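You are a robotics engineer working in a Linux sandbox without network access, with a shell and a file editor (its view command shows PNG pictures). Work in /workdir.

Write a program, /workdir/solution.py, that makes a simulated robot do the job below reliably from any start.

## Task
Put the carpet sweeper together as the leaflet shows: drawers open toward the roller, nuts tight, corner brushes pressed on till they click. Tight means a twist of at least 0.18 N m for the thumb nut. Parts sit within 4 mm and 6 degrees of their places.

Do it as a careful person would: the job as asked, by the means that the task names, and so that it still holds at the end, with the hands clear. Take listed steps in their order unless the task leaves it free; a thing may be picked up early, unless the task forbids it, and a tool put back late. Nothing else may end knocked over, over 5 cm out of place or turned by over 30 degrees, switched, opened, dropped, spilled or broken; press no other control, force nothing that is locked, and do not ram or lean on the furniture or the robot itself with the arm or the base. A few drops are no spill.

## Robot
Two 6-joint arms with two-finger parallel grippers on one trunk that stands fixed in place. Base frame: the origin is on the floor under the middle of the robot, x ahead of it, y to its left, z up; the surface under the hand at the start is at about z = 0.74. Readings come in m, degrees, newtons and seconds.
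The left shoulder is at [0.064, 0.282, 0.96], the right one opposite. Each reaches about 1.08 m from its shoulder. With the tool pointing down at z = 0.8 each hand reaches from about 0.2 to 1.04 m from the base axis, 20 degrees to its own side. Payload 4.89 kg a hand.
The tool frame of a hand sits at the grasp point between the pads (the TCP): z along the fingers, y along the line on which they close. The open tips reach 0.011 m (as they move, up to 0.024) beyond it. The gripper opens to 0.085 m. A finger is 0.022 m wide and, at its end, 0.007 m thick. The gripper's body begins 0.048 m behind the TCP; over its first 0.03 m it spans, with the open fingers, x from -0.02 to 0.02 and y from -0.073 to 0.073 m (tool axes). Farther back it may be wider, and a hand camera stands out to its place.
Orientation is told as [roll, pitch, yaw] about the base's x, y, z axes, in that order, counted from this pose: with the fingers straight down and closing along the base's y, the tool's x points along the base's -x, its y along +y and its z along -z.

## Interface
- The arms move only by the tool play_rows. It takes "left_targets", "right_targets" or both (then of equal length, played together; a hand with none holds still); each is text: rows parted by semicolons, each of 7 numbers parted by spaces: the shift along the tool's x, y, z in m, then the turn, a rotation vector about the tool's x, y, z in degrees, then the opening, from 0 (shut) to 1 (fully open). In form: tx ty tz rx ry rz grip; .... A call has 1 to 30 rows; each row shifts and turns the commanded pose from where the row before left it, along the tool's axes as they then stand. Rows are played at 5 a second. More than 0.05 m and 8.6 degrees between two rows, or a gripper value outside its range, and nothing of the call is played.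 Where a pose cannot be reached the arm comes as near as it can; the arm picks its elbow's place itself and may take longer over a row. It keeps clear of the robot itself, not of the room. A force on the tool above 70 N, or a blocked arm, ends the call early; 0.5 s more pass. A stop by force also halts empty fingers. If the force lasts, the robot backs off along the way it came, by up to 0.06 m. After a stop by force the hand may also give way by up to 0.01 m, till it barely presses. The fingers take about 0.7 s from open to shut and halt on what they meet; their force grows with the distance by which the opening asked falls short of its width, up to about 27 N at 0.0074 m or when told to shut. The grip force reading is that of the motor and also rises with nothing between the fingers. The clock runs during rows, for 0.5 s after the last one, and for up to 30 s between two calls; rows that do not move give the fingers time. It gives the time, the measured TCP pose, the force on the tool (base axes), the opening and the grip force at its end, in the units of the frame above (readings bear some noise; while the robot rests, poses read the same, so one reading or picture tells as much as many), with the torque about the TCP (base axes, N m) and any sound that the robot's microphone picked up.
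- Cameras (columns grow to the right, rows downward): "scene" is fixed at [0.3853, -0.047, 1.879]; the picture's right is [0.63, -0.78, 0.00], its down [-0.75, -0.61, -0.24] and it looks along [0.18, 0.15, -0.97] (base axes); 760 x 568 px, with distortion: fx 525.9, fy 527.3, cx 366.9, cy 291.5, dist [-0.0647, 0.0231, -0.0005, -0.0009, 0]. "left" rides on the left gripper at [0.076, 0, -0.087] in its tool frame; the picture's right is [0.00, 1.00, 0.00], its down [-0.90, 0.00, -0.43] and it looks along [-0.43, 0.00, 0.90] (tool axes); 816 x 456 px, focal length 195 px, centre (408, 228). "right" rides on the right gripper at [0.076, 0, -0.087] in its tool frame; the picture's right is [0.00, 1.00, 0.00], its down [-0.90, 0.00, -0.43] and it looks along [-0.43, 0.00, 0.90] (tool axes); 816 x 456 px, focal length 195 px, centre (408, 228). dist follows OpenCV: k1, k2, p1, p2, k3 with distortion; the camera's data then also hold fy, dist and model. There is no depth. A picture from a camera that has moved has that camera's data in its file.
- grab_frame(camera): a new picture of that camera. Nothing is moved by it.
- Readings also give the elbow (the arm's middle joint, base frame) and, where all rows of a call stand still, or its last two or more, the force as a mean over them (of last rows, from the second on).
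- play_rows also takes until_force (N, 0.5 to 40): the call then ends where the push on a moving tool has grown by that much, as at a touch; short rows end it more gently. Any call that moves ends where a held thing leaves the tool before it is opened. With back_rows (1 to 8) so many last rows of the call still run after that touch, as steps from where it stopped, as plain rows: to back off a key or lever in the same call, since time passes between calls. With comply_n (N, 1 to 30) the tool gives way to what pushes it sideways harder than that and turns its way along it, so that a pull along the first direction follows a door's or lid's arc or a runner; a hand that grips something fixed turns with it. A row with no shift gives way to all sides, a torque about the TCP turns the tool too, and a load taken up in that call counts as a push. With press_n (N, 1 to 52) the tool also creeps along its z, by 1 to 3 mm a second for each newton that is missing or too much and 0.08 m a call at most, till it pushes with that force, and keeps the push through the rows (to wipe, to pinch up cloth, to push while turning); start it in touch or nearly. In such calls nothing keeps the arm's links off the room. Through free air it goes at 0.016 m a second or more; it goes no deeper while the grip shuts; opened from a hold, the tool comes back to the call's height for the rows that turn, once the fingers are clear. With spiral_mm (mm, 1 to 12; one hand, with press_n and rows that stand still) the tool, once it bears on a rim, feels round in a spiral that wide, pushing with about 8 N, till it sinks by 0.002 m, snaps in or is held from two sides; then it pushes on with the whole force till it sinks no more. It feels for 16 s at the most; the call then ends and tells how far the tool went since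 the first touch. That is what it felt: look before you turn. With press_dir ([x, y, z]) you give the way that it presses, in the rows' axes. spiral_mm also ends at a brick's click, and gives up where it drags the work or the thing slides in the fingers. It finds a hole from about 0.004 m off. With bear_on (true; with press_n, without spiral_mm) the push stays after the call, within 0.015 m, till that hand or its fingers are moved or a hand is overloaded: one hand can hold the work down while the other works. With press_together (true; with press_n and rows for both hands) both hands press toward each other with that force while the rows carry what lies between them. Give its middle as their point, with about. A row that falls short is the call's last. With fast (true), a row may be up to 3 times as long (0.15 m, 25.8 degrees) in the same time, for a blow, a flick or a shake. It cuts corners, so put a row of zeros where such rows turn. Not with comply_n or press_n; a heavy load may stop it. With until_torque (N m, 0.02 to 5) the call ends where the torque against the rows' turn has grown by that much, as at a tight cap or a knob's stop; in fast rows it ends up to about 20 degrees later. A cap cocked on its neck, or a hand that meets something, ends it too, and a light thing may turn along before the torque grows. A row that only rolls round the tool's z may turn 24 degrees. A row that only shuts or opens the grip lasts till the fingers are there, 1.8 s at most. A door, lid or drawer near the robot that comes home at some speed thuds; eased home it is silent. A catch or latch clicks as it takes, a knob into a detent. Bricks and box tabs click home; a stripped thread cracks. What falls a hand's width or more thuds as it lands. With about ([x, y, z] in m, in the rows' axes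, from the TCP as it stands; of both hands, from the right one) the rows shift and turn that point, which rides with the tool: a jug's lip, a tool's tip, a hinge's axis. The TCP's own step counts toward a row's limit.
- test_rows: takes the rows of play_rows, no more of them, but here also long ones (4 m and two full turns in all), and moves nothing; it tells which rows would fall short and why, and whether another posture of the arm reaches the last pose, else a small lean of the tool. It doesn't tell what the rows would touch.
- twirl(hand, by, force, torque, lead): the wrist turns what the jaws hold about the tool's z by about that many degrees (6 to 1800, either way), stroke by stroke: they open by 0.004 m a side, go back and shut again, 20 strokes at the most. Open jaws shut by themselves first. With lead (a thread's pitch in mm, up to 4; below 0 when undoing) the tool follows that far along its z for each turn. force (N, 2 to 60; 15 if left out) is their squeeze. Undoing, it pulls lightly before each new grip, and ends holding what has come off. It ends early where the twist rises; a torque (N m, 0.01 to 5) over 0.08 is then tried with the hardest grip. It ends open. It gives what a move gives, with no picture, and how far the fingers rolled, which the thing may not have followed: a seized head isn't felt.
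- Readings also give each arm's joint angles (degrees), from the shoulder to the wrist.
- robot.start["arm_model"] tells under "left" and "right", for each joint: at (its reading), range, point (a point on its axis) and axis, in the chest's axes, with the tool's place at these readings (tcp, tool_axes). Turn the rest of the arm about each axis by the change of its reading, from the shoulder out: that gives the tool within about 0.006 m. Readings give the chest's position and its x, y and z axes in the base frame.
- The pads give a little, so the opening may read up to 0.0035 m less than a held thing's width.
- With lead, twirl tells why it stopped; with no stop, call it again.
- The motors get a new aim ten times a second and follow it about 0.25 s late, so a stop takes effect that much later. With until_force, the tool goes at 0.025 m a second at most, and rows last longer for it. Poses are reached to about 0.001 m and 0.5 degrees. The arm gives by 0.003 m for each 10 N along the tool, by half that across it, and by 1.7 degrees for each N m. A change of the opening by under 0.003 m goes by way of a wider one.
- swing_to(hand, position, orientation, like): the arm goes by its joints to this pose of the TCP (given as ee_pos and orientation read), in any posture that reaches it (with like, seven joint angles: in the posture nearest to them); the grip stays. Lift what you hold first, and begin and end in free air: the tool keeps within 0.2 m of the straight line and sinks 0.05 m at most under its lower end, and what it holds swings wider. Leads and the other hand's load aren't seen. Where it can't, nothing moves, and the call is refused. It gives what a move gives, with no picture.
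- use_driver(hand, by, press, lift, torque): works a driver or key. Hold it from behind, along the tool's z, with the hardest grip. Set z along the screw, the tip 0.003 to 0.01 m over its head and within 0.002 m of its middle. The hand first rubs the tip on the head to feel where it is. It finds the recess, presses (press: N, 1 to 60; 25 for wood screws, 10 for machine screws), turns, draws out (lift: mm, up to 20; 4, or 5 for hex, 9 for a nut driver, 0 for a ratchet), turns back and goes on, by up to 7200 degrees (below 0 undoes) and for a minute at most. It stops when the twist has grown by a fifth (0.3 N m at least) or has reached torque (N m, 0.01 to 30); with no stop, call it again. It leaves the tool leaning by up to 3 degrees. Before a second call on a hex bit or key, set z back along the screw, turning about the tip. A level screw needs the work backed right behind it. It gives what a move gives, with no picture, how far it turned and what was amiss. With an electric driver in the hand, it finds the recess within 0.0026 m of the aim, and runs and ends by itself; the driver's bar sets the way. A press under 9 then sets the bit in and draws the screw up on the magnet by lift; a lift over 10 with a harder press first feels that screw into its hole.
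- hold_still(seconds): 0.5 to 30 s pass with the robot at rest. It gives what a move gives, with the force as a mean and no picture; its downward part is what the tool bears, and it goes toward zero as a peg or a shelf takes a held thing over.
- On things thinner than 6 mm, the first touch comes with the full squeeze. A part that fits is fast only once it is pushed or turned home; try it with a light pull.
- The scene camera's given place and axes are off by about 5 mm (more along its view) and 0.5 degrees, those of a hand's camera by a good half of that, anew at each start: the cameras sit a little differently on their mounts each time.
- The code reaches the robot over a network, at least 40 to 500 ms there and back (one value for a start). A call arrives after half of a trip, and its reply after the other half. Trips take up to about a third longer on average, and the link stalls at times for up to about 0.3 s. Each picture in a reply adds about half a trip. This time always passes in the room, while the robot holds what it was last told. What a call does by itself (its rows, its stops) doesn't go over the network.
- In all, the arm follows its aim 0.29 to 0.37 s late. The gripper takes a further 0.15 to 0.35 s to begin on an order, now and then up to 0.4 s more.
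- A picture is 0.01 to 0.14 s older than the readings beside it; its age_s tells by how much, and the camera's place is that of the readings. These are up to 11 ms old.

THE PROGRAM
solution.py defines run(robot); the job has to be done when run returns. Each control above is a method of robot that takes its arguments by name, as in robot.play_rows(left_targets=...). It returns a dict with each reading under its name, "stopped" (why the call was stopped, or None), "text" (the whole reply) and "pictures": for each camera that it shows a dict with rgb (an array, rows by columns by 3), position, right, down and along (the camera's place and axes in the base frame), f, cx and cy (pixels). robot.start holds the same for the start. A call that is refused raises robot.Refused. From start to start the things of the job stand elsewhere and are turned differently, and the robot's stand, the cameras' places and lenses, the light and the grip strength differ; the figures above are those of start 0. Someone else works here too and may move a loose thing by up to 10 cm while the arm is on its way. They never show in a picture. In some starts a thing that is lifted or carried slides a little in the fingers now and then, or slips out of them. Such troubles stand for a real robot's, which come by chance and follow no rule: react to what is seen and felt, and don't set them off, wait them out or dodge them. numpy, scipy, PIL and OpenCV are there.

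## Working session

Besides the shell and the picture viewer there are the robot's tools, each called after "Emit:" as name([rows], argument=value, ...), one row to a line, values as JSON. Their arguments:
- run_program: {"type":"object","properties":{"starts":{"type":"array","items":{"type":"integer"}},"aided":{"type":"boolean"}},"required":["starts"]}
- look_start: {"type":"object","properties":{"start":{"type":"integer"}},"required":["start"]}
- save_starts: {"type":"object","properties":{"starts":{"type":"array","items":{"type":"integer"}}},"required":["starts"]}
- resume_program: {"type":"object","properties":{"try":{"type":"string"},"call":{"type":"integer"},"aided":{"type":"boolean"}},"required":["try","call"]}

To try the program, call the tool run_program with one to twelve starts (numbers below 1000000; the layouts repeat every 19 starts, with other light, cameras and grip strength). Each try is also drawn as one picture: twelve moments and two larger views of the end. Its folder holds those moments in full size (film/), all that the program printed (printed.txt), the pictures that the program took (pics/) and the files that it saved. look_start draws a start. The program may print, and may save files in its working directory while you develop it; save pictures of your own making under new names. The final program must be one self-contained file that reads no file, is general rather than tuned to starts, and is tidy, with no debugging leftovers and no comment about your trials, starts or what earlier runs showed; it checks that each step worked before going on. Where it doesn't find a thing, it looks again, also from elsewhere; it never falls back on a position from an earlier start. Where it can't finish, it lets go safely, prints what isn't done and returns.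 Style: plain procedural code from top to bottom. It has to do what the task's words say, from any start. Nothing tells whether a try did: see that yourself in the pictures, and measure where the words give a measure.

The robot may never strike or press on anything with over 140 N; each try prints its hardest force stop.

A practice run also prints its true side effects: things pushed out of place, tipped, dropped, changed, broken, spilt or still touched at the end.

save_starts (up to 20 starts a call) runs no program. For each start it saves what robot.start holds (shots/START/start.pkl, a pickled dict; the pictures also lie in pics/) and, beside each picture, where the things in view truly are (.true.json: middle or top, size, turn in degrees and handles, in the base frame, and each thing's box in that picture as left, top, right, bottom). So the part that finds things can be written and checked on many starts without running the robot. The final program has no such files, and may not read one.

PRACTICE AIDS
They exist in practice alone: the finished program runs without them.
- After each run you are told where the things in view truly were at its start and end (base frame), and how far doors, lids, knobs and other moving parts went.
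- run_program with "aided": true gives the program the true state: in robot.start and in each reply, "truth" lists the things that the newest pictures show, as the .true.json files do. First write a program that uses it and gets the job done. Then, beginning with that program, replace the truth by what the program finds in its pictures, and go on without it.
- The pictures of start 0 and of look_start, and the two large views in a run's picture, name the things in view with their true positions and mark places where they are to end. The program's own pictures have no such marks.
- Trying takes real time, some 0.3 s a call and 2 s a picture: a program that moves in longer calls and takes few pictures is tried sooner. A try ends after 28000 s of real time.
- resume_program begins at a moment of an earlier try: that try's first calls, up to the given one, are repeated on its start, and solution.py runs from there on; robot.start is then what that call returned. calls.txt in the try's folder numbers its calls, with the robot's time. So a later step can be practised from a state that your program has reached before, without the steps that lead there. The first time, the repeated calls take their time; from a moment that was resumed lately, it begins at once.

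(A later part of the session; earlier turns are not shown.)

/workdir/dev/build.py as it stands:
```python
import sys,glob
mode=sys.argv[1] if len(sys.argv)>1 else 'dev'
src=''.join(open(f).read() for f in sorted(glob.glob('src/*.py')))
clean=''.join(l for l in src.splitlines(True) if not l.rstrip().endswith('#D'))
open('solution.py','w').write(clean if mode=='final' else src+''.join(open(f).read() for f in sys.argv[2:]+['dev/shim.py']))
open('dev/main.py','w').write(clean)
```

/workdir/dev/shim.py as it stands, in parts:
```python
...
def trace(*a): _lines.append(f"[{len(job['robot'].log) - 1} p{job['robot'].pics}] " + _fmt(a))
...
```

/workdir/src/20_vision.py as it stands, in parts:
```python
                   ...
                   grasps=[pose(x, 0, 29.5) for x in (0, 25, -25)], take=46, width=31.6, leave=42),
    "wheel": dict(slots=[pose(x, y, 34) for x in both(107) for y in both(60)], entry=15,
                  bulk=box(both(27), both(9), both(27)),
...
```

Emit:
run_program(starts=[0,1], aided=true)

```text
start 0: the program ran to its end; ended at 770 s after 479 calls; force stops 0; side effects: none; picture: runs/012_start0/film.png
truly, at the start (base frame, m): sweeper shell middle [0.462, 0.027, 0.768], turned 3.0 degrees; brush roller middle [0.469, 0.33, 0.765], turned 24.0 degrees; sweeper wheel middle [0.82, 0.437, 0.774], turned 170.0 degrees; sweeper wheel middle [0.811, 0.386, 0.774], turned 170.0 degrees; sweeper wheel middle [0.802, 0.335, 0.774], turned 170.0 degrees; sweeper wheel middle [0.794, 0.284, 0.774], turned 170.0 degrees; dust drawer middle [0.605, 0.348, 0.764], turned -95.0 degrees; axle plate middle [0.663, -0.305, 0.753], turned 8.0 degrees; dust drawer middle [0.69, 0.339, 0.764], turned -85.0 degrees; axle plate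 middle [0.752, -0.292, 0.753], turned 8.0 degrees; thumb nut middle [0.58, -0.279, 0.746], turned 26.0 degrees; corner brush middle [0.407, -0.22, 0.751], turned 135.0 degrees; thumb nut middle [0.752, -0.029, 0.746], turned 139.0 degrees; corner brush middle [0.443, -0.345, 0.751], turned 31.0 degrees; plate rest middle [0.707, -0.299, 0.745], turned -82.0 degrees; wheel cradle middle [0.806, 0.361, 0.759], turned -100.0 degrees
truly, at the end (base frame, m): sweeper shell middle [0.463, 0.027, 0.768], turned 3.0 degrees; brush roller middle [0.462, 0.017, 0.774], turned -87.0 degrees; sweeper wheel middle [0.82, 0.437, 0.774], turned 170.0 degrees; sweeper wheel middle [0.81, 0.385, 0.774], turned 171.0 degrees; sweeper wheel middle [0.804, 0.338, 0.775], turned 147.0 degrees; sweeper wheel middle [0.794, 0.284, 0.774], turned 170.0 degrees; dust drawer middle [0.459, 0.078, 0.767], turned 3.0 degrees; axle plate middle [0.663, -0.305, 0.753], turned 8.0 degrees; dust drawer middle [0.466, -0.045, 0.767], turned -177.0 degrees; axle plate middle [0.752, -0.292, 0.753], turned 8.0 degrees; thumb nut middle [0.58, -0.279, 0.746], turned 26.0 degrees; corner brush middle [0.407, -0.22, 0.751], turned 135.0 degrees; thumb nut middle [0.752, -0.029, 0.746], turned 139.0 degrees; corner brush middle [0.443, -0.345, 0.751], turned 31.0 degrees; blue plug middle [0.52, -0.467, 0.746], turned 0.0 degrees; white plug middle [0.567, -0.439, 0.745], turned 0.0 degrees
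Trying again: the wheel doesn't go into its place.
Trying again: the wheel doesn't go into its place.
Trying again: the wheel doesn't go into its place.
Trying again: the wheel doesn't go into its place.
Trying again: the wheel doesn't go into its place.
Stopped: the wheel doesn't go into its place.
Not fitted: 4 x wheel, 2 x plate, 2 x nut, 2 x brush

start 1: the program ran to its end; ended at 566 s after 434 calls; force stops 0; side effects: none; picture: runs/012_start1/film.png
truly, at the start (base frame, m): sweeper shell middle [0.811, 0.079, 0.768], turned -90.0 degrees; brush roller middle [0.674, 0.371, 0.765], turned 1.0 degrees; sweeper wheel middle [0.946, 0.424, 0.774], turned 165.0 degrees; sweeper wheel middle [0.932, 0.373, 0.774], turned 165.0 degrees; sweeper wheel middle [0.919, 0.323, 0.774], turned 165.0 degrees; sweeper wheel middle [0.906, 0.273, 0.774], turned 165.0 degrees; dust drawer middle [0.536, 0.227, 0.764], turned -72.0 degrees; axle plate middle [0.842, -0.202, 0.753], turned -3.0 degrees; dust drawer middle [0.791, 0.373, 0.764], turned -112.0 degrees; axle plate middle [0.932, -0.206, 0.753], turned -3.0 degrees; thumb nut middle [0.776, -0.271, 0.746], turned 22.0 degrees; corner brush middle [0.779, -0.363, 0.751], turned 179.0 degrees; thumb nut middle [0.554, 0.051, 0.746], turned 176.0 degrees; corner brush middle [0.554, -0.093, 0.751], turned -79.0 degrees
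truly, at the end (base frame, m): sweeper shell middle [0.811, 0.079, 0.768], turned -90.0 degrees; brush roller middle [0.8, 0.082, 0.774], turned 0.0 degrees; sweeper wheel middle [0.94, 0.428, 0.774], turned 168.0 degrees; sweeper wheel middle [0.929, 0.377, 0.774], turned 168.0 degrees; sweeper wheel middle [0.917, 0.326, 0.774], turned 168.0 degrees; sweeper wheel middle [0.907, 0.274, 0.776], turned -174.0 degrees; dust drawer middle [0.861, 0.08, 0.767], turned -90.0 degrees; axle plate middle [0.842, -0.202, 0.753], turned -3.0 degrees; dust drawer middle [0.74, 0.08, 0.767], turned 90.0 degrees; axle plate middle [0.932, -0.206, 0.753], turned -3.0 degrees; thumb nut middle [0.776, -0.271, 0.746], turned 22.0 degrees; corner brush middle [0.779, -0.363, 0.751], turned 179.0 degrees; thumb nut middle [0.554, 0.051, 0.746], turned 176.0 degrees; corner brush middle [0.554, -0.093, 0.751], turned -79.0 degrees; blue plug middle [0.67, -0.417, 0.746], turned 0.0 degrees; white plug middle [0.717, -0.389, 0.745], turned 0.0 degrees
Trying again: the wheel doesn't go into its place.
Trying again: the wheel doesn't go into its place.
Trying again: the wheel doesn't go into its place.
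Trying again: the wheel isn't where it was.
Trying again: the wheel doesn't go into its place.
Stopped: the wheel doesn't go into its place.
Not fitted: 4 x wheel, 2 x plate, 2 x nut, 2 x brush
```

```bash
cd /workdir && cut -c1-190 runs/012_start0/trace.txt | head -110; ls runs/012_start0/pics | head
```

```text
[46 p14] calibrated right [461.6 16.8 -0. 3.5] [-1.3 1.1 -3.3 -0.4 0.2 0.3] [1. 1. 1. 1. 1. 1.]
[66 p20] calibrated left [461.5 16.9 -0. 3.4] [ 0.2 1.8 -1.9 -0. 0.2 -0.1] [1. 1. 1. 1. 1. 1.]
[66 p20] leads drawer [689. 339. 0. 95.] [604. 348. 0. 85.]
[69 p21] close look drawer [689.3 338.5 0. 95.3] [689.8 338.7 0. 95.3] [604.7 347.9 0. 85. ]
[72 p22] confirm drawer [-0. -0.2 -0.1] 1.00
[72 p22] drawer side 0.85
[72 p22] plan drawer [689.6 338.7 0. -84.8] left [95.2 -0. ] [465.2 -44.7 64.5 3.4 0. ] direct
[75 p23] confirm drawer [0.3 0. 0.1] 1.00
[77 p24] confirm drawer [ 0.2 0.2 -0. ] 1.00
[79 p24] width 8.00
[80 p25] confirm drawer [-0.2 -0.4 0.4] 1.00
[80 p25] held [ 1. -0.3 0.6 -0.1 -0.3 0.3] [-0.1 -0. 0.3 0. 0.1 0. ]
[84 p26] in hand drawer [-0.1 -0.2 -0.2 0. -0. -0. ] 0.25 0.91 8.00
[87 p27] in hand drawer [ 0.1 -0.1 0.5 0. -0. -0. ] 0.27 0.97 8.00
[87 p27] shell [-0.2 -0.1 0.1] 1.00
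[90 p28] in hand drawer [ 0.2 -0.2 0.2 0. 0.1 -0. ] 0.31 0.95 8.00
[92 p29] in hand drawer [ 0.1 -0.1 0.2 0. 0. -0. ] 0.26 0.97 8.00
[92 p29] entry 0.99 [ 0.2 -0.3 -0.2]
[94 p29] lowered drawer -0.38 [ 0.1 -0.6 -0.4 -0.1 -0.1 -0. ] False
[99 p30] shell [ 0.1 -0.2 -0.1] 1.00
[99 p30] seated drawer [ 0.4 -0.7 0.4 0. -0. -0.1] 1.00
[102 p31] close look drawer [604.7 347.9 0. 85. ] [604.7 347.6 0. 85. ]
[105 p32] confirm drawer [-0.4 -0.5 0.2] 1.00
[105 p32] drawer side 0.81
[105 p32] plan drawer [604.3 348.1 0. -94.9] left [-94.9 -0. ] [457.9 78.2 64.5 3.3 0. ] direct
[108 p33] confirm drawer [ 0. 0.6 -0.2] 1.00
[110 p34] confirm drawer [0.1 0.2 0. ] 1.00
[112 p34] width 7.90
[113 p35] confirm drawer [-0.3 -0.5 0. ] 0.93
[113 p35] held [-1.2 0. -0.7 0. -0. 0.2] [ 0.1 -0. 0.2 0. -0.1 -0. ]
[117 p36] in hand drawer [ 0.1 -0. -0.1 -0. -0.1 -0. ] 0.08 0.91 7.90
[120 p37] in hand drawer [ 0.2 0.4 -0.3 -0. -0.4 -0. ] 0.66 0.95 7.90
[120 p37] shell [0. 0.4 0. ] 1.00
[123 p38] in hand drawer [-0.1 0.2 0.2 -0. 0. -0. ] 0.25 0.95 7.90
[125 p39] in hand drawer [-0. 0.2 0.3 -0. 0.1 -0. ] 0.29 0.94 7.90
[125 p39] entry 0.98 [ 0.1 -0.1 0. ]
[127 p39] lowered drawer -0.68 [-0.1 -0.8 -0.7 -0.1 0.1 -0.2] False
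[132 p40] shell [ 0. -0. -0.] 1.00
[132 p40] seated drawer [-0.1 -0.5 0.3 0. 0. -0.2] 1.00
[132 p40] leads roller [468. 329. 24. 114.]
[135 p41] close look roller [467.9 329.5 24. 113.6] [468.2 329.6 24. 113.6]
[135 p41] plan roller [468.2 329.6 24. 113.6] left [-66.4 0. ] [461.5 17. 63. 3.4 0. ] direct
[138 p42] confirm roller [0.2 0.4 0. ] 0.82
[140 p43] confirm roller [-0.2 -0.4 -0.1] 0.79
[142 p43] width 31.80
[143 p44] confirm roller [ 0.2 -0.3 -0.2] 0.78
[143 p44] held [ 1.3 -0.4 -0.6 0.1 -0.1 -0.4] [ 0.6 0.2 2.4 0. -0.3 0. ]
[147 p45] in hand roller [ 0. -0. -0.3 0. 0.2 0. ] 0.06 0.79 31.80
[150 p46] in hand roller [-0.3 -0. -0.3 0. 0.1 0. ] 0.32 0.79 31.80
[150 p46] shell [-0.2 -0.2 0. ] 1.00
[153 p47] in hand roller [ 0.1 0. -1.4 0. 1.5 0. ] 0.16 0.80 31.80
[155 p48] in hand roller [ 0.3 -0. 0.8 0. 0.3 0. ] 0.38 0.80 31.80
[155 p48] entry 0.97 [ 0.3 0. -0. ]
[157 p48] lowered roller -0.17 [-0.3 -0.2 -0.2 0. -0.1 -0.2] False
[162 p49] shell [ 0.1 0.3 -0. ] 1.00
[162 p49] seated roller [-0.5 0.2 0.1 -0. 0. 0.3] 0.71
[162 p49] leads wheel [801. 335. 34. 170.] [819. 437. 34. 171.] [793. 284. 34. 170.] [810. 386. 34. 171.]
[165 p50] close look wheel [801.4 334.9 34. 170.1] [802.1 334.8 34. 170.2] [793.5 283.6 34. 170.5] [810.8 386.1 34. 171.3] [819.5 437.5 34. 169.9]
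[165 p50] plan wheel [802.1 334.8 34. 170.2] left [-9.8 0. ] [358.1 -49. 69.5 3.4 0. ] direct
[168 p51] confirm wheel [-0.3 0.3 0.2] 1.00
[170 p52] confirm wheel [0.3 0.1 0.1] 1.00
[172 p52] width 16.00
[173 p53] confirm wheel [-0.3 0.3 0.4] 0.82
[173 p53] held [ 0. 0.2 0.8 -0. -0. 0.1] [ 0.3 0. -0.3 0. 2.3 -0. ]
[177 p54] in hand wheel [-0.3 0. 0.2 -0. 1.8 -0. ] 0.09 1.00 16.00
[180 p55] in hand wheel [-0.2 0. 0.3 0. 1.5 -0. ] 0.08 1.00 16.00
[180 p55] shell [-0.3 -0.3 0.1] 1.00
[183 p56] in hand wheel [-0.3 -0. 0.4 -0. 2.4 -0. ] 0.15 1.00 16.00
[185 p57] in hand wheel [-1.1 0. 0.9 0. -2.5 -0. ] 0.51 0.95 16.00
[185 p57] entry 1.00 [ 0.5 -0.3 -0.2]
[187 p57] lowered wheel 25.22 [-0.5 -1. 25.2 0.2 0.3 -0.4] False
[190 p58] in hand wheel [-1.3 0. 1.1 0. -2.4 -0. ] 0.59 0.95 16.00
[190 p58] entry 1.00 [ 0.8 -0.4 -0.2]
[192 p58] lowered wheel 25.02 [-0.8 -0.6 25. -0.4 0.2 0.1] False
[195 p59] in hand wheel [-0.9 -0.1 1. -0. 0.8 0. ] 0.33 0.85 16.00
[195 p59] entry 1.00 [ 0.8 0. -0.1]
[197 p59] lowered wheel 24.62 [ 0. -0.7 24.6 0.3 -0.2 0.5] False
[200 p60] in hand wheel [-0.6 -0. 0.6 0. 0.6 0. ] 0.18 0.96 16.00
[200 p60] entry 1.00 [ 0.7 -0.4 -0.2]
[202 p60] lowered wheel 24.62 [-1. -1.3 24.6 -0. 0.3 0.3] False
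[205 p61] in hand wheel [-1. 0.1 1.4 0. -0.2 -0. ] 0.36 1.00 16.30
[205 p61] entry 1.00 [ 0.8 -0.6 -0.2]
[207 p61] lowered wheel 24.32 [ 0.9 -0.9 24.3 0.1 -0.2 0.5] False
[210 p62] in hand wheel [-0.7 -0. 1.2 0. -0.2 0. ] 0.32 0.88 16.10
[210 p62] entry 1.00 [ 0.8 -0.4 -0.3]
[212 p62] lowered wheel 24.32 [ 0.2 -2.1 24.3 0.2 0.2 0. ] False
[215 p63] in hand wheel [-2.1 0.1 2.6 0. -2.6 -0. ] 0.80 1.00 16.30
[215 p63] slid wheel [-2.1 0.1 2.6 0. -2.6 -0. ] 1.00
[215 p63] entry 1.00 [ 0.8 -0.4 -0.2]
[217 p63] lowered wheel 26.76 [-1.7 0.1 26.8 -0.3 0.2 0.1] False
[218 p63] PRINT Trying again: the wheel doesn't go into its place.
[221 p64] in hand wheel [ 1.1 -0.1 -0.7 0. 1.7 0. ] 0.49 1.00 16.30
[223 p64] set down 7.96
[228 p65] close look wheel [801.8 335.4 34. -9. ] [801.4 336.8 34. 170.5] [810.6 386.6 34. 171.3] [793.2 283.9 34. 170.5] [819.3 437.9 34. 169.5]
[228 p65] plan wheel [801.4 336.8 34. 170.5] left [-9.5 0. ] [358. -49.5 69.5 3.4 0. ] direct
[231 p66] confirm wheel [-0.3 -0.2 -0.1] 0.93
[233 p67] confirm wheel [0.3 0.1 0.1] 0.93
[235 p67] width 16.10
[236 p68] confirm wheel [-0.2 -0.9 -0.4] 0.95
[236 p68] held [-1.4 0. -0.7 0. -0.1 -0.2] [-0.1 0. 0.2 -0. 2.8 -0. ]
[240 p69] in hand wheel [-0.2 -0. 0.3 -0. 1.3 0. ] 0.07 1.00 16.10
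[243 p70] in hand wheel [ 0.3 0. -0.3 -0. 0.1 -0. ] 0.09 1.00 16.10
[243 p70] shell [ 0.3 -0.2 -0. ] 1.00
[246 p71] in hand wheel [ 0. -0. -0.1 0. 1. -0. ] 0.05 1.00 16.10
[248 p72] in hand wheel [-0.6 0. 0.5 -0. -0.3 -0. ] 0.23 0.96 16.10
[248 p72] entry 1.00 [ 0.3 -0.2 -0.1]
[250 p72] lowered wheel 24.99 [-0.9 -0.8 25. -0.8 -0.1 -0.2] False
[253 p73] in hand wheel [-0.6 0. 0.5 0. -1.5 -0. ] 0.27 0.82 16.10
[253 p73] entry 1.00 [ 0.6 -0.3 -0.1]
[255 p73] lowered wheel 24.79 [-0.5 -0.6 24.8 0.2 0.2 0.3] False
000_left.json
000_left.png
000_right.json
000_right.png
000_scene.json
000_scene.png
006_left.json
006_left.png
009_left.json
009_left.png
```

```bash
cd /workdir && sed -i 's/slots=\[pose(x, y, 34) for x in both(107)/slots=[pose(x, y, 34, 90) for x in both(107)/' src/20_vision.py && python3 dev/build.py dev && cut -c1-190 runs/012_start1/trace.txt | head -62; grep -n "isn't" -B6 runs/012_start1/trace.txt | cut -c1-190; stat -c '%y %n' runs/012_start*/pics/000_left.png runs/012_start*/film.png
```

```text
[46 p14] calibrated right [799.9 80. -0. -89.5] [ 0.2 -0.3 5.7 0.3 0.2 -0.5] [1. 1. 1. 1. 1. 1.]
[66 p20] calibrated left [799.9 80. -0. -89.9] [ 1.9 -0. -4.9 0.4 -0.2 0.2] [1. 1. 1. 1. 1. 1.]
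[66 p20] leads drawer [536. 227. 0. 108.] [790. 373. 0. 68.]
[69 p21] close look drawer [535.5 226.8 0. 108.2] [535.8 226.8 0. 108.3]
[72 p22] confirm drawer [ 0. 0.1 -0.1] 1.00
[72 p22] drawer side 0.86
[72 p22] plan drawer [535.9 226.8 0. -71.8] left [-71.8 -0. ] [861.6 80.2 64.5 -89.9 0. ] direct
[75 p23] confirm drawer [0. 0.1 0.1] 1.00
[77 p24] confirm drawer [0. 0.1 0. ] 1.00
[79 p24] width 7.90
[80 p25] confirm drawer [0.2 1.1 0.1] 0.91
[80 p25] held [ 0.5 -0.2 1.1 -0.4 -0.1 0.1] [ 0. -0. 0.3 0. -0.1 -0. ]
[84 p26] in hand drawer [ 0.1 -0. -0.3 0. -0.1 -0. ] 0.15 0.86 7.90
[87 p27] in hand drawer [-0.1 0. 0.4 -0. 0.1 -0. ] 0.18 0.73 7.90
[87 p27] shell [-0.1 0.3 0. ] 1.00
[90 p28] in hand drawer [-0.1 -0. 0.2 0. 0.1 -0. ] 0.14 0.73 7.90
[92 p29] in hand drawer [-0.2 -0. 0.1 0. 0.1 -0. ] 0.14 0.71 7.90
[92 p29] entry 1.00 [ 0.2 0. -0. ]
[94 p29] lowered drawer -0.39 [-0.4 -1.1 -0.4 -0.4 0. -0. ] False
[99 p30] shell [ 0.2 0.2 -0. ] 1.00
[99 p30] seated drawer [-0.6 -1.9 0.6 0. 0. -0. ] 1.00
[102 p31] close look drawer [789.9 372.7 0. 68.3] [790.4 372.7 0. 68.3]
[105 p32] confirm drawer [ 0. -0.3 0.1] 1.00
[105 p32] drawer side 0.87
[105 p32] plan drawer [ 790.1 372.8 0. -111.7] left [68.3 -0. ] [738.6 79.8 64.5 -89.9 0. ] direct
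[108 p33] confirm drawer [ 0. 0.4 -0.1] 1.00
[110 p34] confirm drawer [ 0.2 -0.2 -0. ] 1.00
[112 p34] width 7.90
[113 p35] confirm drawer [-0.3 -1. 0.3] 0.91
[113 p35] held [ 0.7 -0. 1.2 0.1 -0.6 0.1] [ 0.1 -0. 0.3 0. -0.1 -0. ]
[117 p36] in hand drawer [-0. -0.1 -0.3 0. -0. 0. ] 0.17 0.82 7.90
[120 p37] in hand drawer [-0.2 0.3 -0. -0. 0.5 0. ] 0.48 0.74 7.90
[120 p37] shell [-0.1 -0.3 0. ] 1.00
[123 p38] in hand drawer [ 0.1 0.1 0.1 -0. 0. -0. ] 0.15 0.70 7.90
[125 p39] in hand drawer [ 0.1 0. 0.1 -0. -0. -0. ] 0.18 0.70 7.90
[125 p39] entry 1.00 [-0.1 -0.1 -0.1]
[127 p39] lowered drawer -0.47 [ 0.6 -1.1 -0.5 -0.2 -0.1 0. ] False
[132 p40] shell [-0. -0.3 -0. ] 1.00
[132 p40] seated drawer [ 0.5 -1.3 0.5 0. -0. 0.1] 1.00
[132 p40] leads roller [673. 371. 24. 91.]
[135 p41] close look roller [673. 371.1 24. 91.3] [673.4 370.6 24. 91.3]
[135 p41] plan roller [673.4 370.6 24. 91.3] left [91.3 0. ] [799.7 80.1 63. -89.9 0. ] direct
[138 p42] confirm roller [ 0.3 -0.1 -0.1] 0.82
[140 p43] confirm roller [0.3 0.3 0.2] 0.77
[142 p43] width 31.40
[143 p44] confirm roller [0.1 1.1 0.3] 0.80
[143 p44] held [-0.6 -0.3 0.5 0.1 0.2 0.2] [0.6 0.1 2. 0. 0.2 0. ]
[147 p45] in hand roller [ 0.1 0.1 -1.1 -0. 1.1 0. ] 0.18 0.83 31.40
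[150 p46] in hand roller [-0.1 0.1 -0.7 0. 0.7 0. ] 0.23 0.75 31.40
[150 p46] shell [-0.1 0.2 0. ] 1.00
[153 p47] in hand roller [-0. 0.1 -1.1 0. 1.2 0. ] 0.26 0.76 31.40
[155 p48] in hand roller [ 0.8 -0.1 1.8 -0. 1.4 0. ] 1.21 0.76 31.40
[155 p48] slid roller [ 0.8 -0.1 1.8 -0. 1.4 0. ] 0.76
[155 p48] entry 0.96 [ 0.4 0. -0. ]
[157 p48] lowered roller 2.77 [-0.4 -0.7 2.8 0. 0.3 0. ] False
[160 p49] in hand roller [-0.6 0.3 -2. 0. 1.2 -0. ] 1.06 0.81 31.40
[160 p49] slid roller [-0.6 0.3 -2. 0. 1.2 -0. ] 0.81
[160 p49] entry 1.00 [0.3 0.2 0. ]
[162 p49] lowered roller -0.03 [-0.3 -0.6 -0. -0.1 0.1 0. ] False
[167 p50] shell [ 0.2 0.1 -0. ] 1.00
[167 p50] seated roller [-1.8 -0.6 -0.3 0. 0. -0. ] 0.52
[167 p50] leads wheel [905. 273. 34. 166.] [944. 424. 34. 167.] [918. 324. 34. 166.] [931. 373. 34. 166.]
173-[359 p96] close look wheel [907.2 271.3 34. -10.8] [906. 271.9 34. 169.9] [917.8 324.8 34. 167.9] [928.6 375.6 34. -9.9]
174-[359 p96] plan wheel [906. 271.9 34. 169.9] left [-10.1 -0. ] [740.6 -27.4 69.5 -89.8 0. ] direct
175-[362 p97] confirm wheel [ 1. -0.2 0.3] 0.91
176-[364 p98] confirm wheel [-0.1 0.2 -0.3] 0.86
177-[366 p98] width 15.90
178-[367 p99] confirm wheel [-0.1 1.4 -0.2] 0.57
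179:[367 p99] PRINT Trying again: the wheel isn't where it was.
1970-01-01 00:00:00.000000000 +0000 runs/012_start0/pics/000_left.png
1970-01-01 00:00:00.000000000 +0000 runs/012_start1/pics/000_left.png
1970-01-01 00:00:00.000000000 +0000 runs/012_start0/film.png
1970-01-01 00:00:00.000000000 +0000 runs/012_start1/film.png
```

Emit:
run_program(starts=[0,1,5,13], aided=true)

```text
start 0: the program ran to its end; ended at 907 s after 555 calls; force stops 18, the hardest at 84 N; side effects: none; picture: runs/013_start0/film.png
truly, at the start (base frame, m): sweeper shell middle [0.462, 0.027, 0.768], turned 3.0 degrees; brush roller middle [0.469, 0.33, 0.765], turned 24.0 degrees; sweeper wheel middle [0.82, 0.437, 0.774], turned 170.0 degrees; sweeper wheel middle [0.811, 0.386, 0.774], turned 170.0 degrees; sweeper wheel middle [0.802, 0.335, 0.774], turned 170.0 degrees; sweeper wheel middle [0.794, 0.284, 0.774], turned 170.0 degrees; dust drawer middle [0.605, 0.348, 0.764], turned -95.0 degrees; axle plate middle [0.663, -0.305, 0.753], turned 8.0 degrees; dust drawer middle [0.69, 0.339, 0.764], turned -85.0 degrees; axle plate middle [0.752, -0.292, 0.753], turned 8.0 degrees; thumb nut middle [0.58, -0.279, 0.746], turned 26.0 degrees; corner brush middle [0.407, -0.22, 0.751], turned 135.0 degrees; thumb nut middle [0.752, -0.029, 0.746], turned 139.0 degrees; corner brush middle [0.443, -0.345, 0.751], turned 31.0 degrees; plate rest middle [0.707, -0.299, 0.745], turned -82.0 degrees; wheel cradle middle [0.806, 0.361, 0.759], turned -100.0 degrees
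truly, at the end (base frame, m): sweeper shell middle [0.462, 0.025, 0.768], turned 4.0 degrees; brush roller middle [0.461, 0.015, 0.774], turned -86.0 degrees; sweeper wheel middle [0.879, 0.454, 0.759], turned 107.0 degrees; sweeper wheel middle [0.926, 0.412, 0.759], turned -106.0 degrees; sweeper wheel middle [0.358, -0.051, 0.774], turned 94.0 degrees; sweeper wheel middle [0.852, 0.318, 0.759], turned 134.0 degrees; dust drawer middle [0.466, -0.046, 0.767], turned -176.0 degrees; axle plate middle [0.663, -0.305, 0.753], turned 8.0 degrees; dust drawer middle [0.459, 0.076, 0.767], turned 4.0 degrees; axle plate middle [0.752, -0.292, 0.753], turned 8.0 degrees; thumb nut middle [0.58, -0.279, 0.746], turned 26.0 degrees; corner brush middle [0.407, -0.22, 0.751], turned 135.0 degrees; thumb nut middle [0.752, -0.029, 0.746], turned 139.0 degrees; corner brush middle [0.443, -0.345, 0.751], turned 31.0 degrees; blue plug middle [0.52, -0.467, 0.746], turned 0.0 degrees; white plug middle [0.567, -0.439, 0.745], turned 0.0 degrees
Trying again: the drawer isn't where it was.
Trying again: the wheel doesn't go into its place.
Trying again: the wheel doesn't go into its place.
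Trying again: the wheel doesn't go into its place.
Trying again: the wheel doesn't go into its place.
Trying again: the wheel doesn't go into its place.
Stopped: the wheel doesn't go into its place.
Not fitted: 3 x wheel, 2 x plate, 2 x nut, 2 x brush

start 1: the program ran to its end; ended at 298 s after 220 calls; force stops 3, the hardest at 80 N; side effects: cs wheel3 is still touched; picture: runs/013_start1/film.png
truly, at the start (base frame, m): sweeper shell middle [0.811, 0.079, 0.768], turned -90.0 degrees; brush roller middle [0.674, 0.371, 0.765], turned 1.0 degrees; sweeper wheel middle [0.946, 0.424, 0.774], turned 165.0 degrees; sweeper wheel middle [0.932, 0.373, 0.774], turned 165.0 degrees; sweeper wheel middle [0.919, 0.323, 0.774], turned 165.0 degrees; sweeper wheel middle [0.906, 0.273, 0.774], turned 165.0 degrees; dust drawer middle [0.536, 0.227, 0.764], turned -72.0 degrees; axle plate middle [0.842, -0.202, 0.753], turned -3.0 degrees; dust drawer middle [0.791, 0.373, 0.764], turned -112.0 degrees; axle plate middle [0.932, -0.206, 0.753], turned -3.0 degrees; thumb nut middle [0.776, -0.271, 0.746], turned 22.0 degrees; corner brush middle [0.779, -0.363, 0.751], turned 179.0 degrees; thumb nut middle [0.554, 0.051, 0.746], turned 176.0 degrees; corner brush middle [0.554, -0.093, 0.751], turned -79.0 degrees
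truly, at the end (base frame, m): sweeper shell middle [0.812, 0.079, 0.768], turned -90.0 degrees; brush roller middle [0.802, 0.081, 0.774], turned -180.0 degrees; sweeper wheel middle [0.946, 0.424, 0.774], turned 165.0 degrees; sweeper wheel middle [0.932, 0.374, 0.774], turned 165.0 degrees; sweeper wheel middle [0.919, 0.324, 0.774], turned 165.0 degrees; sweeper wheel middle [0.768, -0.028, 0.784], turned 178.0 degrees; dust drawer middle [0.863, 0.08, 0.767], turned -90.0 degrees; axle plate middle [0.842, -0.202, 0.753], turned -3.0 degrees; dust drawer middle [0.741, 0.081, 0.767], turned 90.0 degrees; axle plate middle [0.932, -0.206, 0.753], turned -3.0 degrees; thumb nut middle [0.776, -0.271, 0.746], turned 22.0 degrees; corner brush middle [0.779, -0.363, 0.751], turned 179.0 degrees; thumb nut middle [0.554, 0.051, 0.746], turned 176.0 degrees; corner brush middle [0.554, -0.093, 0.751], turned -79.0 degrees; plate rest middle [0.887, -0.204, 0.745], turned -93.0 degrees; sweeper leaflet middle [1.089, 0.065, 0.873], turned -91.0 degrees
Trying again: the wheel doesn't go into its place.
Stopped: the left hand can't reach [944. 264.  91.].
Traceback (most recent call last):
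  File "solution.py", line 958, in assemble
    fit_one(kind)
    ~~~~~~~^^^^^^
  File "solution.py", line 936, in fit_one
    lower_into(arm, way["slot"] @ way["last"])
    ~~~~~~~~~~^^^^^^^^^^^^^^^^^^^^^^^^^^^^^^^^
  File "solution.py", line 875, in lower_into
    raise Trouble(f"the {kind} doesn't go into its place")
<run_path>.Trouble: the wheel doesn't go into its place

During handling of the above exception, another exception occurred:

Traceback (most recent call last):
  File "solution.py", line 971, in run
    assemble()
    ~~~~~~~~^^
  File "solution.py", line 964, in assemble
    recover()
    ~~~~~~~^^
  File "solution.py", line 910, in recover
    set_down(arm, arm["hold"]["origin"])
    ~~~~~~~~^^^^^^^^^^^^^^^^^^^^^^^^^^^^
  File "solution.py", line 827, in set_down
    carry(arm, aloft(arm, target))
    ~~~~~^^^^^^^^^^^^^^^^^^^^^^^^^
  File "solution.py", line 814, in carry
    travel(arm, goal, goal[2, 3])
    ~~~~~~^^^^^^^^^^^^^^^^^^^^^^^
  File "solution.py", line 528, in travel
    raise Trouble(f"the {arm['name']} hand can't reach {np.round(goal[:3, 3])}")
<run_path>.Trouble: the left hand can't reach [944. 264.  91.]

During handling of the above exception, another exception occurred:

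Traceback (most recent call last):
  File "solution.py", line 1009, in run
    try: _run(rec)
         ~~~~^^^^^
  File "solution.py", line 974, in run
    recover()
    ~~~~~~~^^
  File "solution.py", line 910, in recover
    set_down(arm, arm["hold"]["origin"])
    ~~~~~~~~^^^^^^^^^^^^^^^^^^^^^^^^^^^^
  File "solution.py", line 827, in set_down
    carry(arm, aloft(arm, target))
    ~~~~~^^^^^^^^^^^^^^^^^^^^^^^^^
  File "solution.py", line 814, in carry
    travel(arm, goal, goal[2, 3])
    ~~~~~~^^^^^^^^^^^^^^^^^^^^^^^
  File "solution.py", line 528, in travel
    raise Trouble(f"the {arm['name']} hand can't reach {np.round(goal[:3, 3])}")
<run_path>.Trouble: the left hand can't reach [944. 264.  91.]

start 5: the program ran to its end; ended at 524 s after 331 calls; force stops 0; side effects: none; picture: runs/013_start5/film.png
truly, at the start (base frame, m): sweeper shell middle [0.751, -0.133, 0.768], turned -90.0 degrees; brush roller middle [0.533, 0.14, 0.765], turned 24.0 degrees; sweeper wheel middle [0.896, 0.238, 0.774], turned -180.0 degrees; sweeper wheel middle [0.896, 0.186, 0.774], turned -180.0 degrees; sweeper wheel middle [0.896, 0.134, 0.774], turned -180.0 degrees; sweeper wheel middle [0.896, 0.082, 0.774], turned -180.0 degrees; dust drawer middle [0.701, 0.163, 0.764], turned -64.0 degrees; axle plate middle [0.783, -0.396, 0.753], turned 0.0 degrees; dust drawer middle [0.813, 0.165, 0.764], turned -90.0 degrees; axle plate middle [0.873, -0.396, 0.753], turned 0.0 degrees; thumb nut middle [0.548, -0.533, 0.746], turned -165.0 degrees; corner brush middle [0.658, -0.476, 0.751], turned -36.0 degrees; thumb nut middle [0.699, -0.345, 0.746], turned -47.0 degrees; corner brush middle [0.556, -0.154, 0.751], turned 40.0 degrees; wheel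 cradle middle [0.895, 0.16, 0.759], turned -90.0 degrees; blue plug middle [0.62, -0.617, 0.746], turned 0.0 degrees
truly, at the end (base frame, m): sweeper shell middle [0.786, 0.31, 0.768], turned -100.0 degrees; brush roller middle [0.781, 0.314, 0.778], turned 167.0 degrees; sweeper wheel middle [0.93, 0.241, 0.767], turned -178.0 degrees; sweeper wheel middle [0.935, 0.424, 0.774], turned 171.0 degrees; sweeper wheel middle [0.927, 0.373, 0.774], turned 171.0 degrees; sweeper wheel middle [0.919, 0.322, 0.774], turned 171.0 degrees; dust drawer middle [0.838, 0.3, 0.767], turned -100.0 degrees; axle plate middle [0.783, -0.396, 0.753], turned 0.0 degrees; dust drawer middle [0.716, 0.321, 0.767], turned 80.0 degrees; axle plate middle [0.873, -0.396, 0.753], turned 0.0 degrees; thumb nut middle [0.548, -0.533, 0.746], turned -165.0 degrees; corner brush middle [0.658, -0.476, 0.751], turned -36.0 degrees; thumb nut middle [0.699, -0.345, 0.746], turned -47.0 degrees; corner brush middle [0.556, -0.154, 0.751], turned 40.0 degrees; blue plug middle [0.62, -0.617, 0.746], turned 0.0 degrees; white plug middle [0.667, -0.589, 0.745], turned 0.0 degrees
Trying again: the wheel doesn't go into its place.
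Trying again: the shell isn't where it was.
Trying again: the shell isn't where it was.
Trying again: the shell isn't where it was.
Trying again: the shell isn't where it was.
Stopped: the shell isn't where it was.
Not fitted: 4 x wheel, 2 x plate, 2 x nut, 2 x brush

start 13: the program ran to its end; ended at 800 s after 569 calls; force stops 12, the hardest at 88 N; side effects: cs wheel1 is still touched; picture: runs/013_start13/film.png
truly, at the start (base frame, m): sweeper shell middle [0.425, -0.032, 0.768], turned 0.0 degrees; brush roller middle [0.518, 0.266, 0.765], turned -12.0 degrees; sweeper wheel middle [0.835, 0.34, 0.774], turned -168.0 degrees; sweeper wheel middle [0.846, 0.289, 0.774], turned -168.0 degrees; sweeper wheel middle [0.856, 0.238, 0.774], turned -168.0 degrees; sweeper wheel middle [0.867, 0.187, 0.774], turned -168.0 degrees; dust drawer middle [0.618, 0.364, 0.764], turned -98.0 degrees; axle plate middle [0.653, -0.268, 0.753], turned -7.0 degrees; dust drawer middle [0.693, 0.141, 0.764], turned 63.0 degrees; axle plate middle [0.742, -0.28, 0.753], turned -7.0 degrees; thumb nut middle [0.429, -0.318, 0.746], turned 51.0 degrees; corner brush middle [0.484, -0.228, 0.751], turned -173.0 degrees; thumb nut middle [0.786, -0.006, 0.746], turned 31.0 degrees; corner brush middle [0.545, -0.365, 0.751], turned 1.0 degrees; plate rest middle [0.698, -0.274, 0.745], turned -97.0 degrees; sweeper leaflet middle [0.941, -0.073, 0.873], turned -91.0 degrees
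truly, at the end (base frame, m): sweeper shell middle [0.426, -0.036, 0.768], turned 1.0 degrees; brush roller middle [0.424, -0.048, 0.774], turned 91.0 degrees; sweeper wheel middle [0.32, -0.11, 0.774], turned 92.0 degrees; sweeper wheel middle [0.319, -0.007, 0.785], turned -89.0 degrees; sweeper wheel middle [0.856, 0.237, 0.774], turned -168.0 degrees; sweeper wheel middle [0.867, 0.186, 0.774], turned -168.0 degrees; dust drawer middle [0.427, -0.109, 0.767], turned -178.0 degrees; axle plate middle [0.653, -0.268, 0.753], turned -7.0 degrees; dust drawer middle [0.424, 0.014, 0.767], turned 1.0 degrees; axle plate middle [0.742, -0.28, 0.753], turned -7.0 degrees; thumb nut middle [0.429, -0.318, 0.746], turned 51.0 degrees; corner brush middle [0.484, -0.228, 0.751], turned -173.0 degrees; thumb nut middle [0.786, -0.006, 0.746], turned 31.0 degrees; corner brush middle [0.545, -0.365, 0.751], turned 1.0 degrees; blue plug middle [0.52, -0.517, 0.746], turned 0.0 degrees; white plug middle [0.567, -0.489, 0.745], turned 0.0 degrees
Trying again: the wheel doesn't go into its place.
Trying again: the wheel doesn't go into its place.
Trying again: the wheel doesn't go into its place.
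Trying again: the wheel doesn't go into its place.
Trying again: the wheel doesn't go into its place.
Stopped: the wheel doesn't go into its place.
Traceback (most recent call last):
  File "solution.py", line 971, in run
    assemble()
    ~~~~~~~~^^
  File "solution.py", line 958, in assemble
    fit_one(kind)
    ~~~~~~~^^^^^^
  File "solution.py", line 936, in fit_one
    lower_into(arm, way["slot"] @ way["last"])
    ~~~~~~~~~~^^^^^^^^^^^^^^^^^^^^^^^^^^^^^^^^
  File "solution.py", line 875, in lower_into
    raise Trouble(f"the {kind} doesn't go into its place")
<run_path>.Trouble: the wheel doesn't go into its place

During handling of the above exception, another exception occurred:

Traceback (most recent call last):
  File "solution.py", line 1009, in run
    try: _run(rec)
         ~~~~^^^^^
  File "solution.py", line 974, in run
    recover()
    ~~~~~~~^^
  File "solution.py", line 910, in recover
    set_down(arm, arm["hold"]["origin"])
    ~~~~~~~~^^^^^^^^^^^^^^^^^^^^^^^^^^^^
  File "solution.py", line 827, in set_down
    carry(arm, aloft(arm, target))
    ~~~~~^^^^^^^^^^^^^^^^^^^^^^^^^
  File "solution.py", line 814, in carry
    travel(arm, goal, goal[2, 3])
    ~~~~~~^^^^^^^^^^^^^^^^^^^^^^^
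  File "solution.py", line 528, in travel
    raise Trouble(f"the {arm['name']} hand can't reach {np.round(goal[:3, 3])}")
<run_path>.Trouble: the left hand can't reach [969. 328.  86.]
```

```bash
cd /workdir && for s in 0 1 5; do echo == $s; awk '/leads wheel/{f=1} f' runs/013_start$s/trace.txt | cut -c1-170 | head -42; done
```

```text
== 0
[185 p55] leads wheel [802. 335. 34. 170.] [819. 438. 34. 171.] [793. 284. 34. 170.] [810. 387. 34. 170.]
[188 p56] close look wheel [801.8 335. 34. 170.3] [802. 334.8 34. 170. ] [810.8 386.1 34. 171.2] [793.3 283.7 34. 170.4] [819.6 437.6 34. 169.5]
[188 p56] plan wheel [802. 334.8 34. 170. ] left [-10. 0.] [358.2 -49.3 69.5 -86.7 -0. ] direct
[191 p57] confirm wheel [-0.2 0.3 0.8] 1.00
[193 p58] confirm wheel [ 0.2 -0.2 -0.3] 1.00
[195 p58] width 16.00
[196 p59] confirm wheel [-0.3 0.5 0.2] 0.91
[196 p59] held [ 0.4 -0. -1.3 -0.1 0. -0. ] [-0. -0. 0. 0. 0.8 0. ]
[200 p60] in hand wheel [-0.2 0.1 0.3 -0. 1.6 -0. ] 0.13 1.00 16.00
[203 p61] in hand wheel [ 0.4 0.1 -0.3 -0. 1.6 -0. ] 0.18 1.00 16.00
[203 p61] shell [-0.1 -0. 0. ] 1.00
[206 p62] in hand wheel [-0.4 -0. 0.7 0. 2.4 0. ] 0.16 0.88 16.00
[208 p63] in hand wheel [ 0.6 -0.1 -0.2 0. 1.2 0. ] 0.37 0.79 16.00
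[208 p63] entry 0.99 [-0. 0.3 -0.1]
[210 p63] lowered wheel 3.13 [ 0. 0.2 3.1 -0.2 0.1 0. ] False
[213 p64] in hand wheel [ 0.8 -0.1 -0.6 0. 1.4 0. ] 0.36 0.79 16.00
[213 p64] entry 0.99 [ 0.1 0.2 -0.1]
[215 p64] lowered wheel 3.83 [ 0.3 0.5 3.8 0.1 -0.3 0. ] False
[218 p65] in hand wheel [ 0.7 -0.1 -0.5 0. 1.3 0. ] 0.35 0.75 16.00
[218 p65] entry 0.99 [ 0.1 0.2 -0.1]
[220 p65] lowered wheel 3.43 [0.1 0.4 3.4 0.2 0.4 0. ] False
[223 p66] in hand wheel [ 0.6 -0. -0.3 -0. 1.1 -0. ] 0.31 0.79 16.00
[223 p66] entry 0.99 [ 0.1 0.2 -0.1]
[225 p66] lowered wheel 4.23 [ 0.1 -0.2 4.2 0.1 -0.3 -0.4] False
[228 p67] in hand wheel [ 0.4 -0. -0.1 0. 0.5 0. ] 0.23 0.78 16.00
[228 p67] entry 0.99 [-0.1 0.4 -0. ]
[230 p67] lowered wheel 0.13 [-0.3 -0.5 0.1 -0.2 0.1 0. ] False
[235 p68] shell [ 0.2 0. -0.1] 1.00
[235 p68] seated wheel [ 0.4 1.1 0. -0. 0. 0.5] 0.66
[238 p69] close look wheel [810.8 386.1 34. 171.2] [810.9 386.3 34. 170.6] [819.4 437.4 34. 170.9] [793.8 283.7 34. 171. ]
[238 p69] plan wheel [810.9 386.3 34. 170.6] left [-9.4 0. ] [351.4 70.6 69.5 -86.8 -0. ] direct
[241 p70] confirm wheel [ 0.1 -0.2 -0.1] 0.98
[243 p71] confirm wheel [-0.1 0.1 0.3] 0.98
[245 p71] width 16.10
[246 p72] confirm wheel [-0. -1.6 -0.1] 0.87
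[246 p72] held [-0. -0. -0.1 0.1 -0.2 -0.3] [0. 0. 0.1 0. 2.7 0. ]
[250 p73] in hand wheel [-0.1 -0. 0. -0. 1.3 0. ] 0.03 1.00 16.10
[253 p74] in hand wheel [ 0.6 0. -0.6 -0. 0.8 0. ] 0.23 1.00 16.10
[253 p74] shell [-0.1 0.2 0. ] 1.00
[256 p75] in hand wheel [-1. 0. 2.4 0. 1.2 -0. ] 0.66 0.80 16.10
[258 p76] in hand wheel [-6. -0. 5.6 0. -3. 0. ] 2.87 0.27 16.10
[258 p76] slid wheel [-6. -0. 5.6 0. -3. 0. ] 0.27
== 1
[162 p49] leads wheel [905. 273. 34. 166.] [944. 424. 34. 167.] [918. 324. 34. 166.] [931. 373. 34. 166.]
[165 p50] close look wheel [904.8 272.8 34. 165.7] [905.8 273.1 34. 165.7] [918.8 323.3 34. 165.2] [932.1 373.6 34. 166.4]
[165 p50] plan wheel [905.8 273.1 34. 165.7] left [-14.3 -0. ] [740.1 -26.9 69.5 0.1 -0. ] direct
[168 p51] confirm wheel [ 0.1 0.1 -0.2] 0.91
[170 p52] confirm wheel [-0. -0. -0.1] 0.95
[172 p52] width 16.00
[173 p53] confirm wheel [-0.5 0.6 1.5] 0.74
[173 p53] held [ 0.5 0.3 1.5 -0.1 0. 1.4] [ 0.6 -0. -0.9 0. 1.6 -0. ]
[177 p54] in hand wheel [-0.1 0.1 0.1 -0. 0.6 -0. ] 0.11 0.96 16.00
[180 p55] in hand wheel [ 0.1 0.1 -0.1 -0. 0.3 -0. ] 0.15 0.96 16.00
[180 p55] shell [0.3 0. 0. ] 1.00
[183 p56] in hand wheel [-0.4 0.1 0.7 -0. 1.7 -0. ] 0.18 0.96 16.00
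[185 p57] in hand wheel [-8.1 -0.2 7.8 0. 0.7 0. ] 3.09 0.46 16.00
[185 p57] slid wheel [-8.1 -0.2 7.8 0. 0.7 0. ] 0.46
[185 p57] entry 0.98 [ 0.6 -0.8 -0.3]
[187 p57] lowered wheel 15.97 [-2.6 0.4 16.1 -0.1 0.7 -0.2] False
[190 p58] in hand wheel [-10.9 -0.1 10.9 0. -1.4 0. ] 6.00 0.44 16.00
[190 p58] slid wheel [-10.9 -0.1 10.9 0. -1.4 0. ] 0.44
[190 p58] entry 0.98 [ 0.2 -0.3 -0.2]
[192 p58] lowered wheel 27.48 [-1.9 -0.1 27.5 -0.1 0.2 -0. ] False
[195 p59] in hand wheel [-6.6 -0.2 2.2 0. -0.6 0. ] 5.19 0.25 16.00
[195 p59] slid wheel [-6.6 -0.2 2.2 0. -0.6 0. ] 0.25
[195 p59] entry 0.97 [ 0.3 -0. -0.1]
[197 p59] lowered wheel 30.14 [-1.2 -0.3 30.2 -0.3 0.2 -0. ] False
[200 p60] in hand wheel [-7.7 0.1 11.9 -0. -4.3 -0. ] 6.85 0.04 16.00
[200 p60] slid wheel [-7.7 0.1 11.9 -0. -4.3 -0. ] 0.04
[200 p60] entry 0.93 [ 0.7 0.1 -0.1]
[202 p60] lowered wheel 38.86 [-0.3 -0.8 38.9 0.1 0. -0.2] False
[205 p61] in hand wheel [-6.7 0.2 10.5 -0. 0.4 -0. ] 8.82 0.07 16.00
[205 p61] slid wheel [-6.7 0.2 10.5 -0. 0.4 -0. ] 0.07
[205 p61] entry 0.94 [ 0.2 0.4 -0. ]
[206 p61] STOP play_rows stopped in row 2 (left hand): the force on the tool passed its limit at 74 N (the readings are from after the stop); the commanded pose is now th
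[207 p61] lowered wheel 48.73 [-4. -0.1 49.6 0.1 1.3 -0.2] False
[210 p62] in hand wheel [-1.5 0.2 2.1 -0. -0.9 -0. ] 1.82 0.22 16.00
[210 p62] slid wheel [-1.5 0.2 2.1 -0. -0.9 -0. ] 0.22
[210 p62] entry 0.96 [ 0.3 0.3 -0. ]
[211 p62] STOP play_rows stopped in row 2 (left hand): the force on the tool passed its limit at 80 N (the readings are from after the stop); the commanded pose is now th
[212 p62] lowered wheel 51.62 [-4.4 -1.3 52.6 0.1 1.5 -0.2] False
[215 p63] in hand wheel [-0.3 0.2 0.3 -0. -1. -0. ] 0.46 0.22 16.00
[215 p63] entry 0.80 [0.4 0.6 0.2]
[216 p63] STOP play_rows stopped in row 3 (left hand): the force on the tool passed its limit at 75 N (the readings are from after the stop); the commanded pose is now th
[217 p63] lowered wheel 51.52 [-3.7 -0.2 52.2 -0. 1. -0.2] False
== 5
[166 p49] leads wheel [895. 239. 34. 180.] [ 896. 135. 34. -180.] [895. 83. 34. 179.] [895. 187. 34. 179.]
[169 p50] close look wheel [895.2 239. 34. 179.5] [895.7 238.4 34. 0.2] [895.7 186.2 34. 179.2] [895.8 134.2 34. 179.3]
[169 p50] plan wheel [895.7 238.4 34. 0.2] left [0.2 0. ] [ 672.9 -239.4 68.7 -0.2 -12. ] direct
[172 p51] confirm wheel [-0.1 0.3 -0. ] 0.98
[174 p52] confirm wheel [-0. -0.3 -0. ] 0.90
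[176 p52] width 16.00
[177 p53] confirm wheel [-0.1 0.3 -0.8] 0.72
[177 p53] held [-0.2 -0.3 -0.3 0.1 0.1 -0.9] [ 0.1 0. -0.1 0. 0.9 0. ]
[181 p54] in hand wheel [-0.2 0.1 0.2 -0. 1.4 -0. ] 0.06 1.00 16.00
[184 p55] in hand wheel [-1. 0.1 3.2 -0. -1.3 -0. ] 0.98 0.58 16.00
[184 p55] slid wheel [-1. 0.1 3.2 -0. -1.3 -0. ] 0.58
[184 p55] shell [-0.1 0.4 -0. ] 1.00
[187 p56] in hand wheel [ 0.6 0. -2.5 -0. -3.9 -0. ] 0.65 0.70 16.00
[189 p57] in hand wheel [-5.1 0. 3.1 -0. -1.9 0. ] 3.12 0.35 16.00
[189 p57] slid wheel [-5.1 0. 3.1 -0. -1.9 0. ] 0.35
[189 p57] entry 0.90 [-0.6 -0.4 0.2]
[191 p57] lowered wheel 13.39 [ 2.1 0.6 13.2 -0.2 0. -0.1] False
[194 p58] in hand wheel [-7.9 -0.1 9. 0. 0.8 0. ] 4.54 0.24 16.00
[194 p58] slid wheel [-7.9 -0.1 9. 0. 0.8 0. ] 0.24
[194 p58] entry 0.98 [-0.5 0.1 0.2]
[196 p58] lowered wheel 20.65 [ 4.5 -1.1 20.1 0.3 -0.2 0.2] False
[199 p59] in hand wheel [-10. 0.1 11.6 -0. -3.2 -0. ] 7.39 0.25 16.00
[199 p59] slid wheel [-10. 0.1 11.6 -0. -3.2 -0. ] 0.25
[199 p59] entry 1.00 [-0.2 0.5 0.1]
[201 p59] lowered wheel 30.99 [ 3.3 -1.4 30.9 -0.2 -0.1 -0.1] False
[204 p60] in hand wheel [-8.8 0.3 10.9 -0. 2.2 -0. ] 8.55 0.44 16.00
[204 p60] slid wheel [-8.8 0.3 10.9 -0. 2.2 -0. ] 0.44
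[204 p60] entry 1.00 [ 0.2 -0.3 -0. ]
[206 p60] lowered wheel 32.59 [-0.1 -2.1 33.8 0.1 0.7 0.2] False
[209 p61] in hand wheel [-3.8 0.3 5.6 -0. -0.1 -0. ] 4.72 0.54 16.00
[209 p61] slid wheel [-3.8 0.3 5.6 -0. -0.1 -0. ] 0.54
[209 p61] entry 0.79 [0.3 0.7 0.3]
[211 p61] lowered wheel 37.07 [ 1.9 -2. 38.2 0. 1. -0. ] False
[214 p62] in hand wheel [-1. 0.1 1.3 -0. -0.1 -0. ] 1.34 0.54 16.00
[214 p62] slid wheel [-1. 0.1 1.3 -0. -0.1 -0. ] 0.54
[214 p62] entry 0.43 [0.8 2.9 0.7]
[216 p62] lowered wheel 38.13 [ 1.9 -2.8 39. 0. 0.6 -0. ] False
[219 p63] in hand wheel [ 0.4 0.1 -0.2 0. -0.2 -0. ] 0.52 0.43 16.00
[219 p63] entry 0.19 [0.8 5. 1.4]
[221 p63] lowered wheel 38.33 [ 4.6 -0.3 38.7 0.1 0.6 -0.1] False
[222 p63] PRINT Trying again: the wheel doesn't go into its place.
[225 p64] in hand wheel [-1.4 -0. 1.4 0. -1.2 0. ] 1.77 0.25 16.00
```

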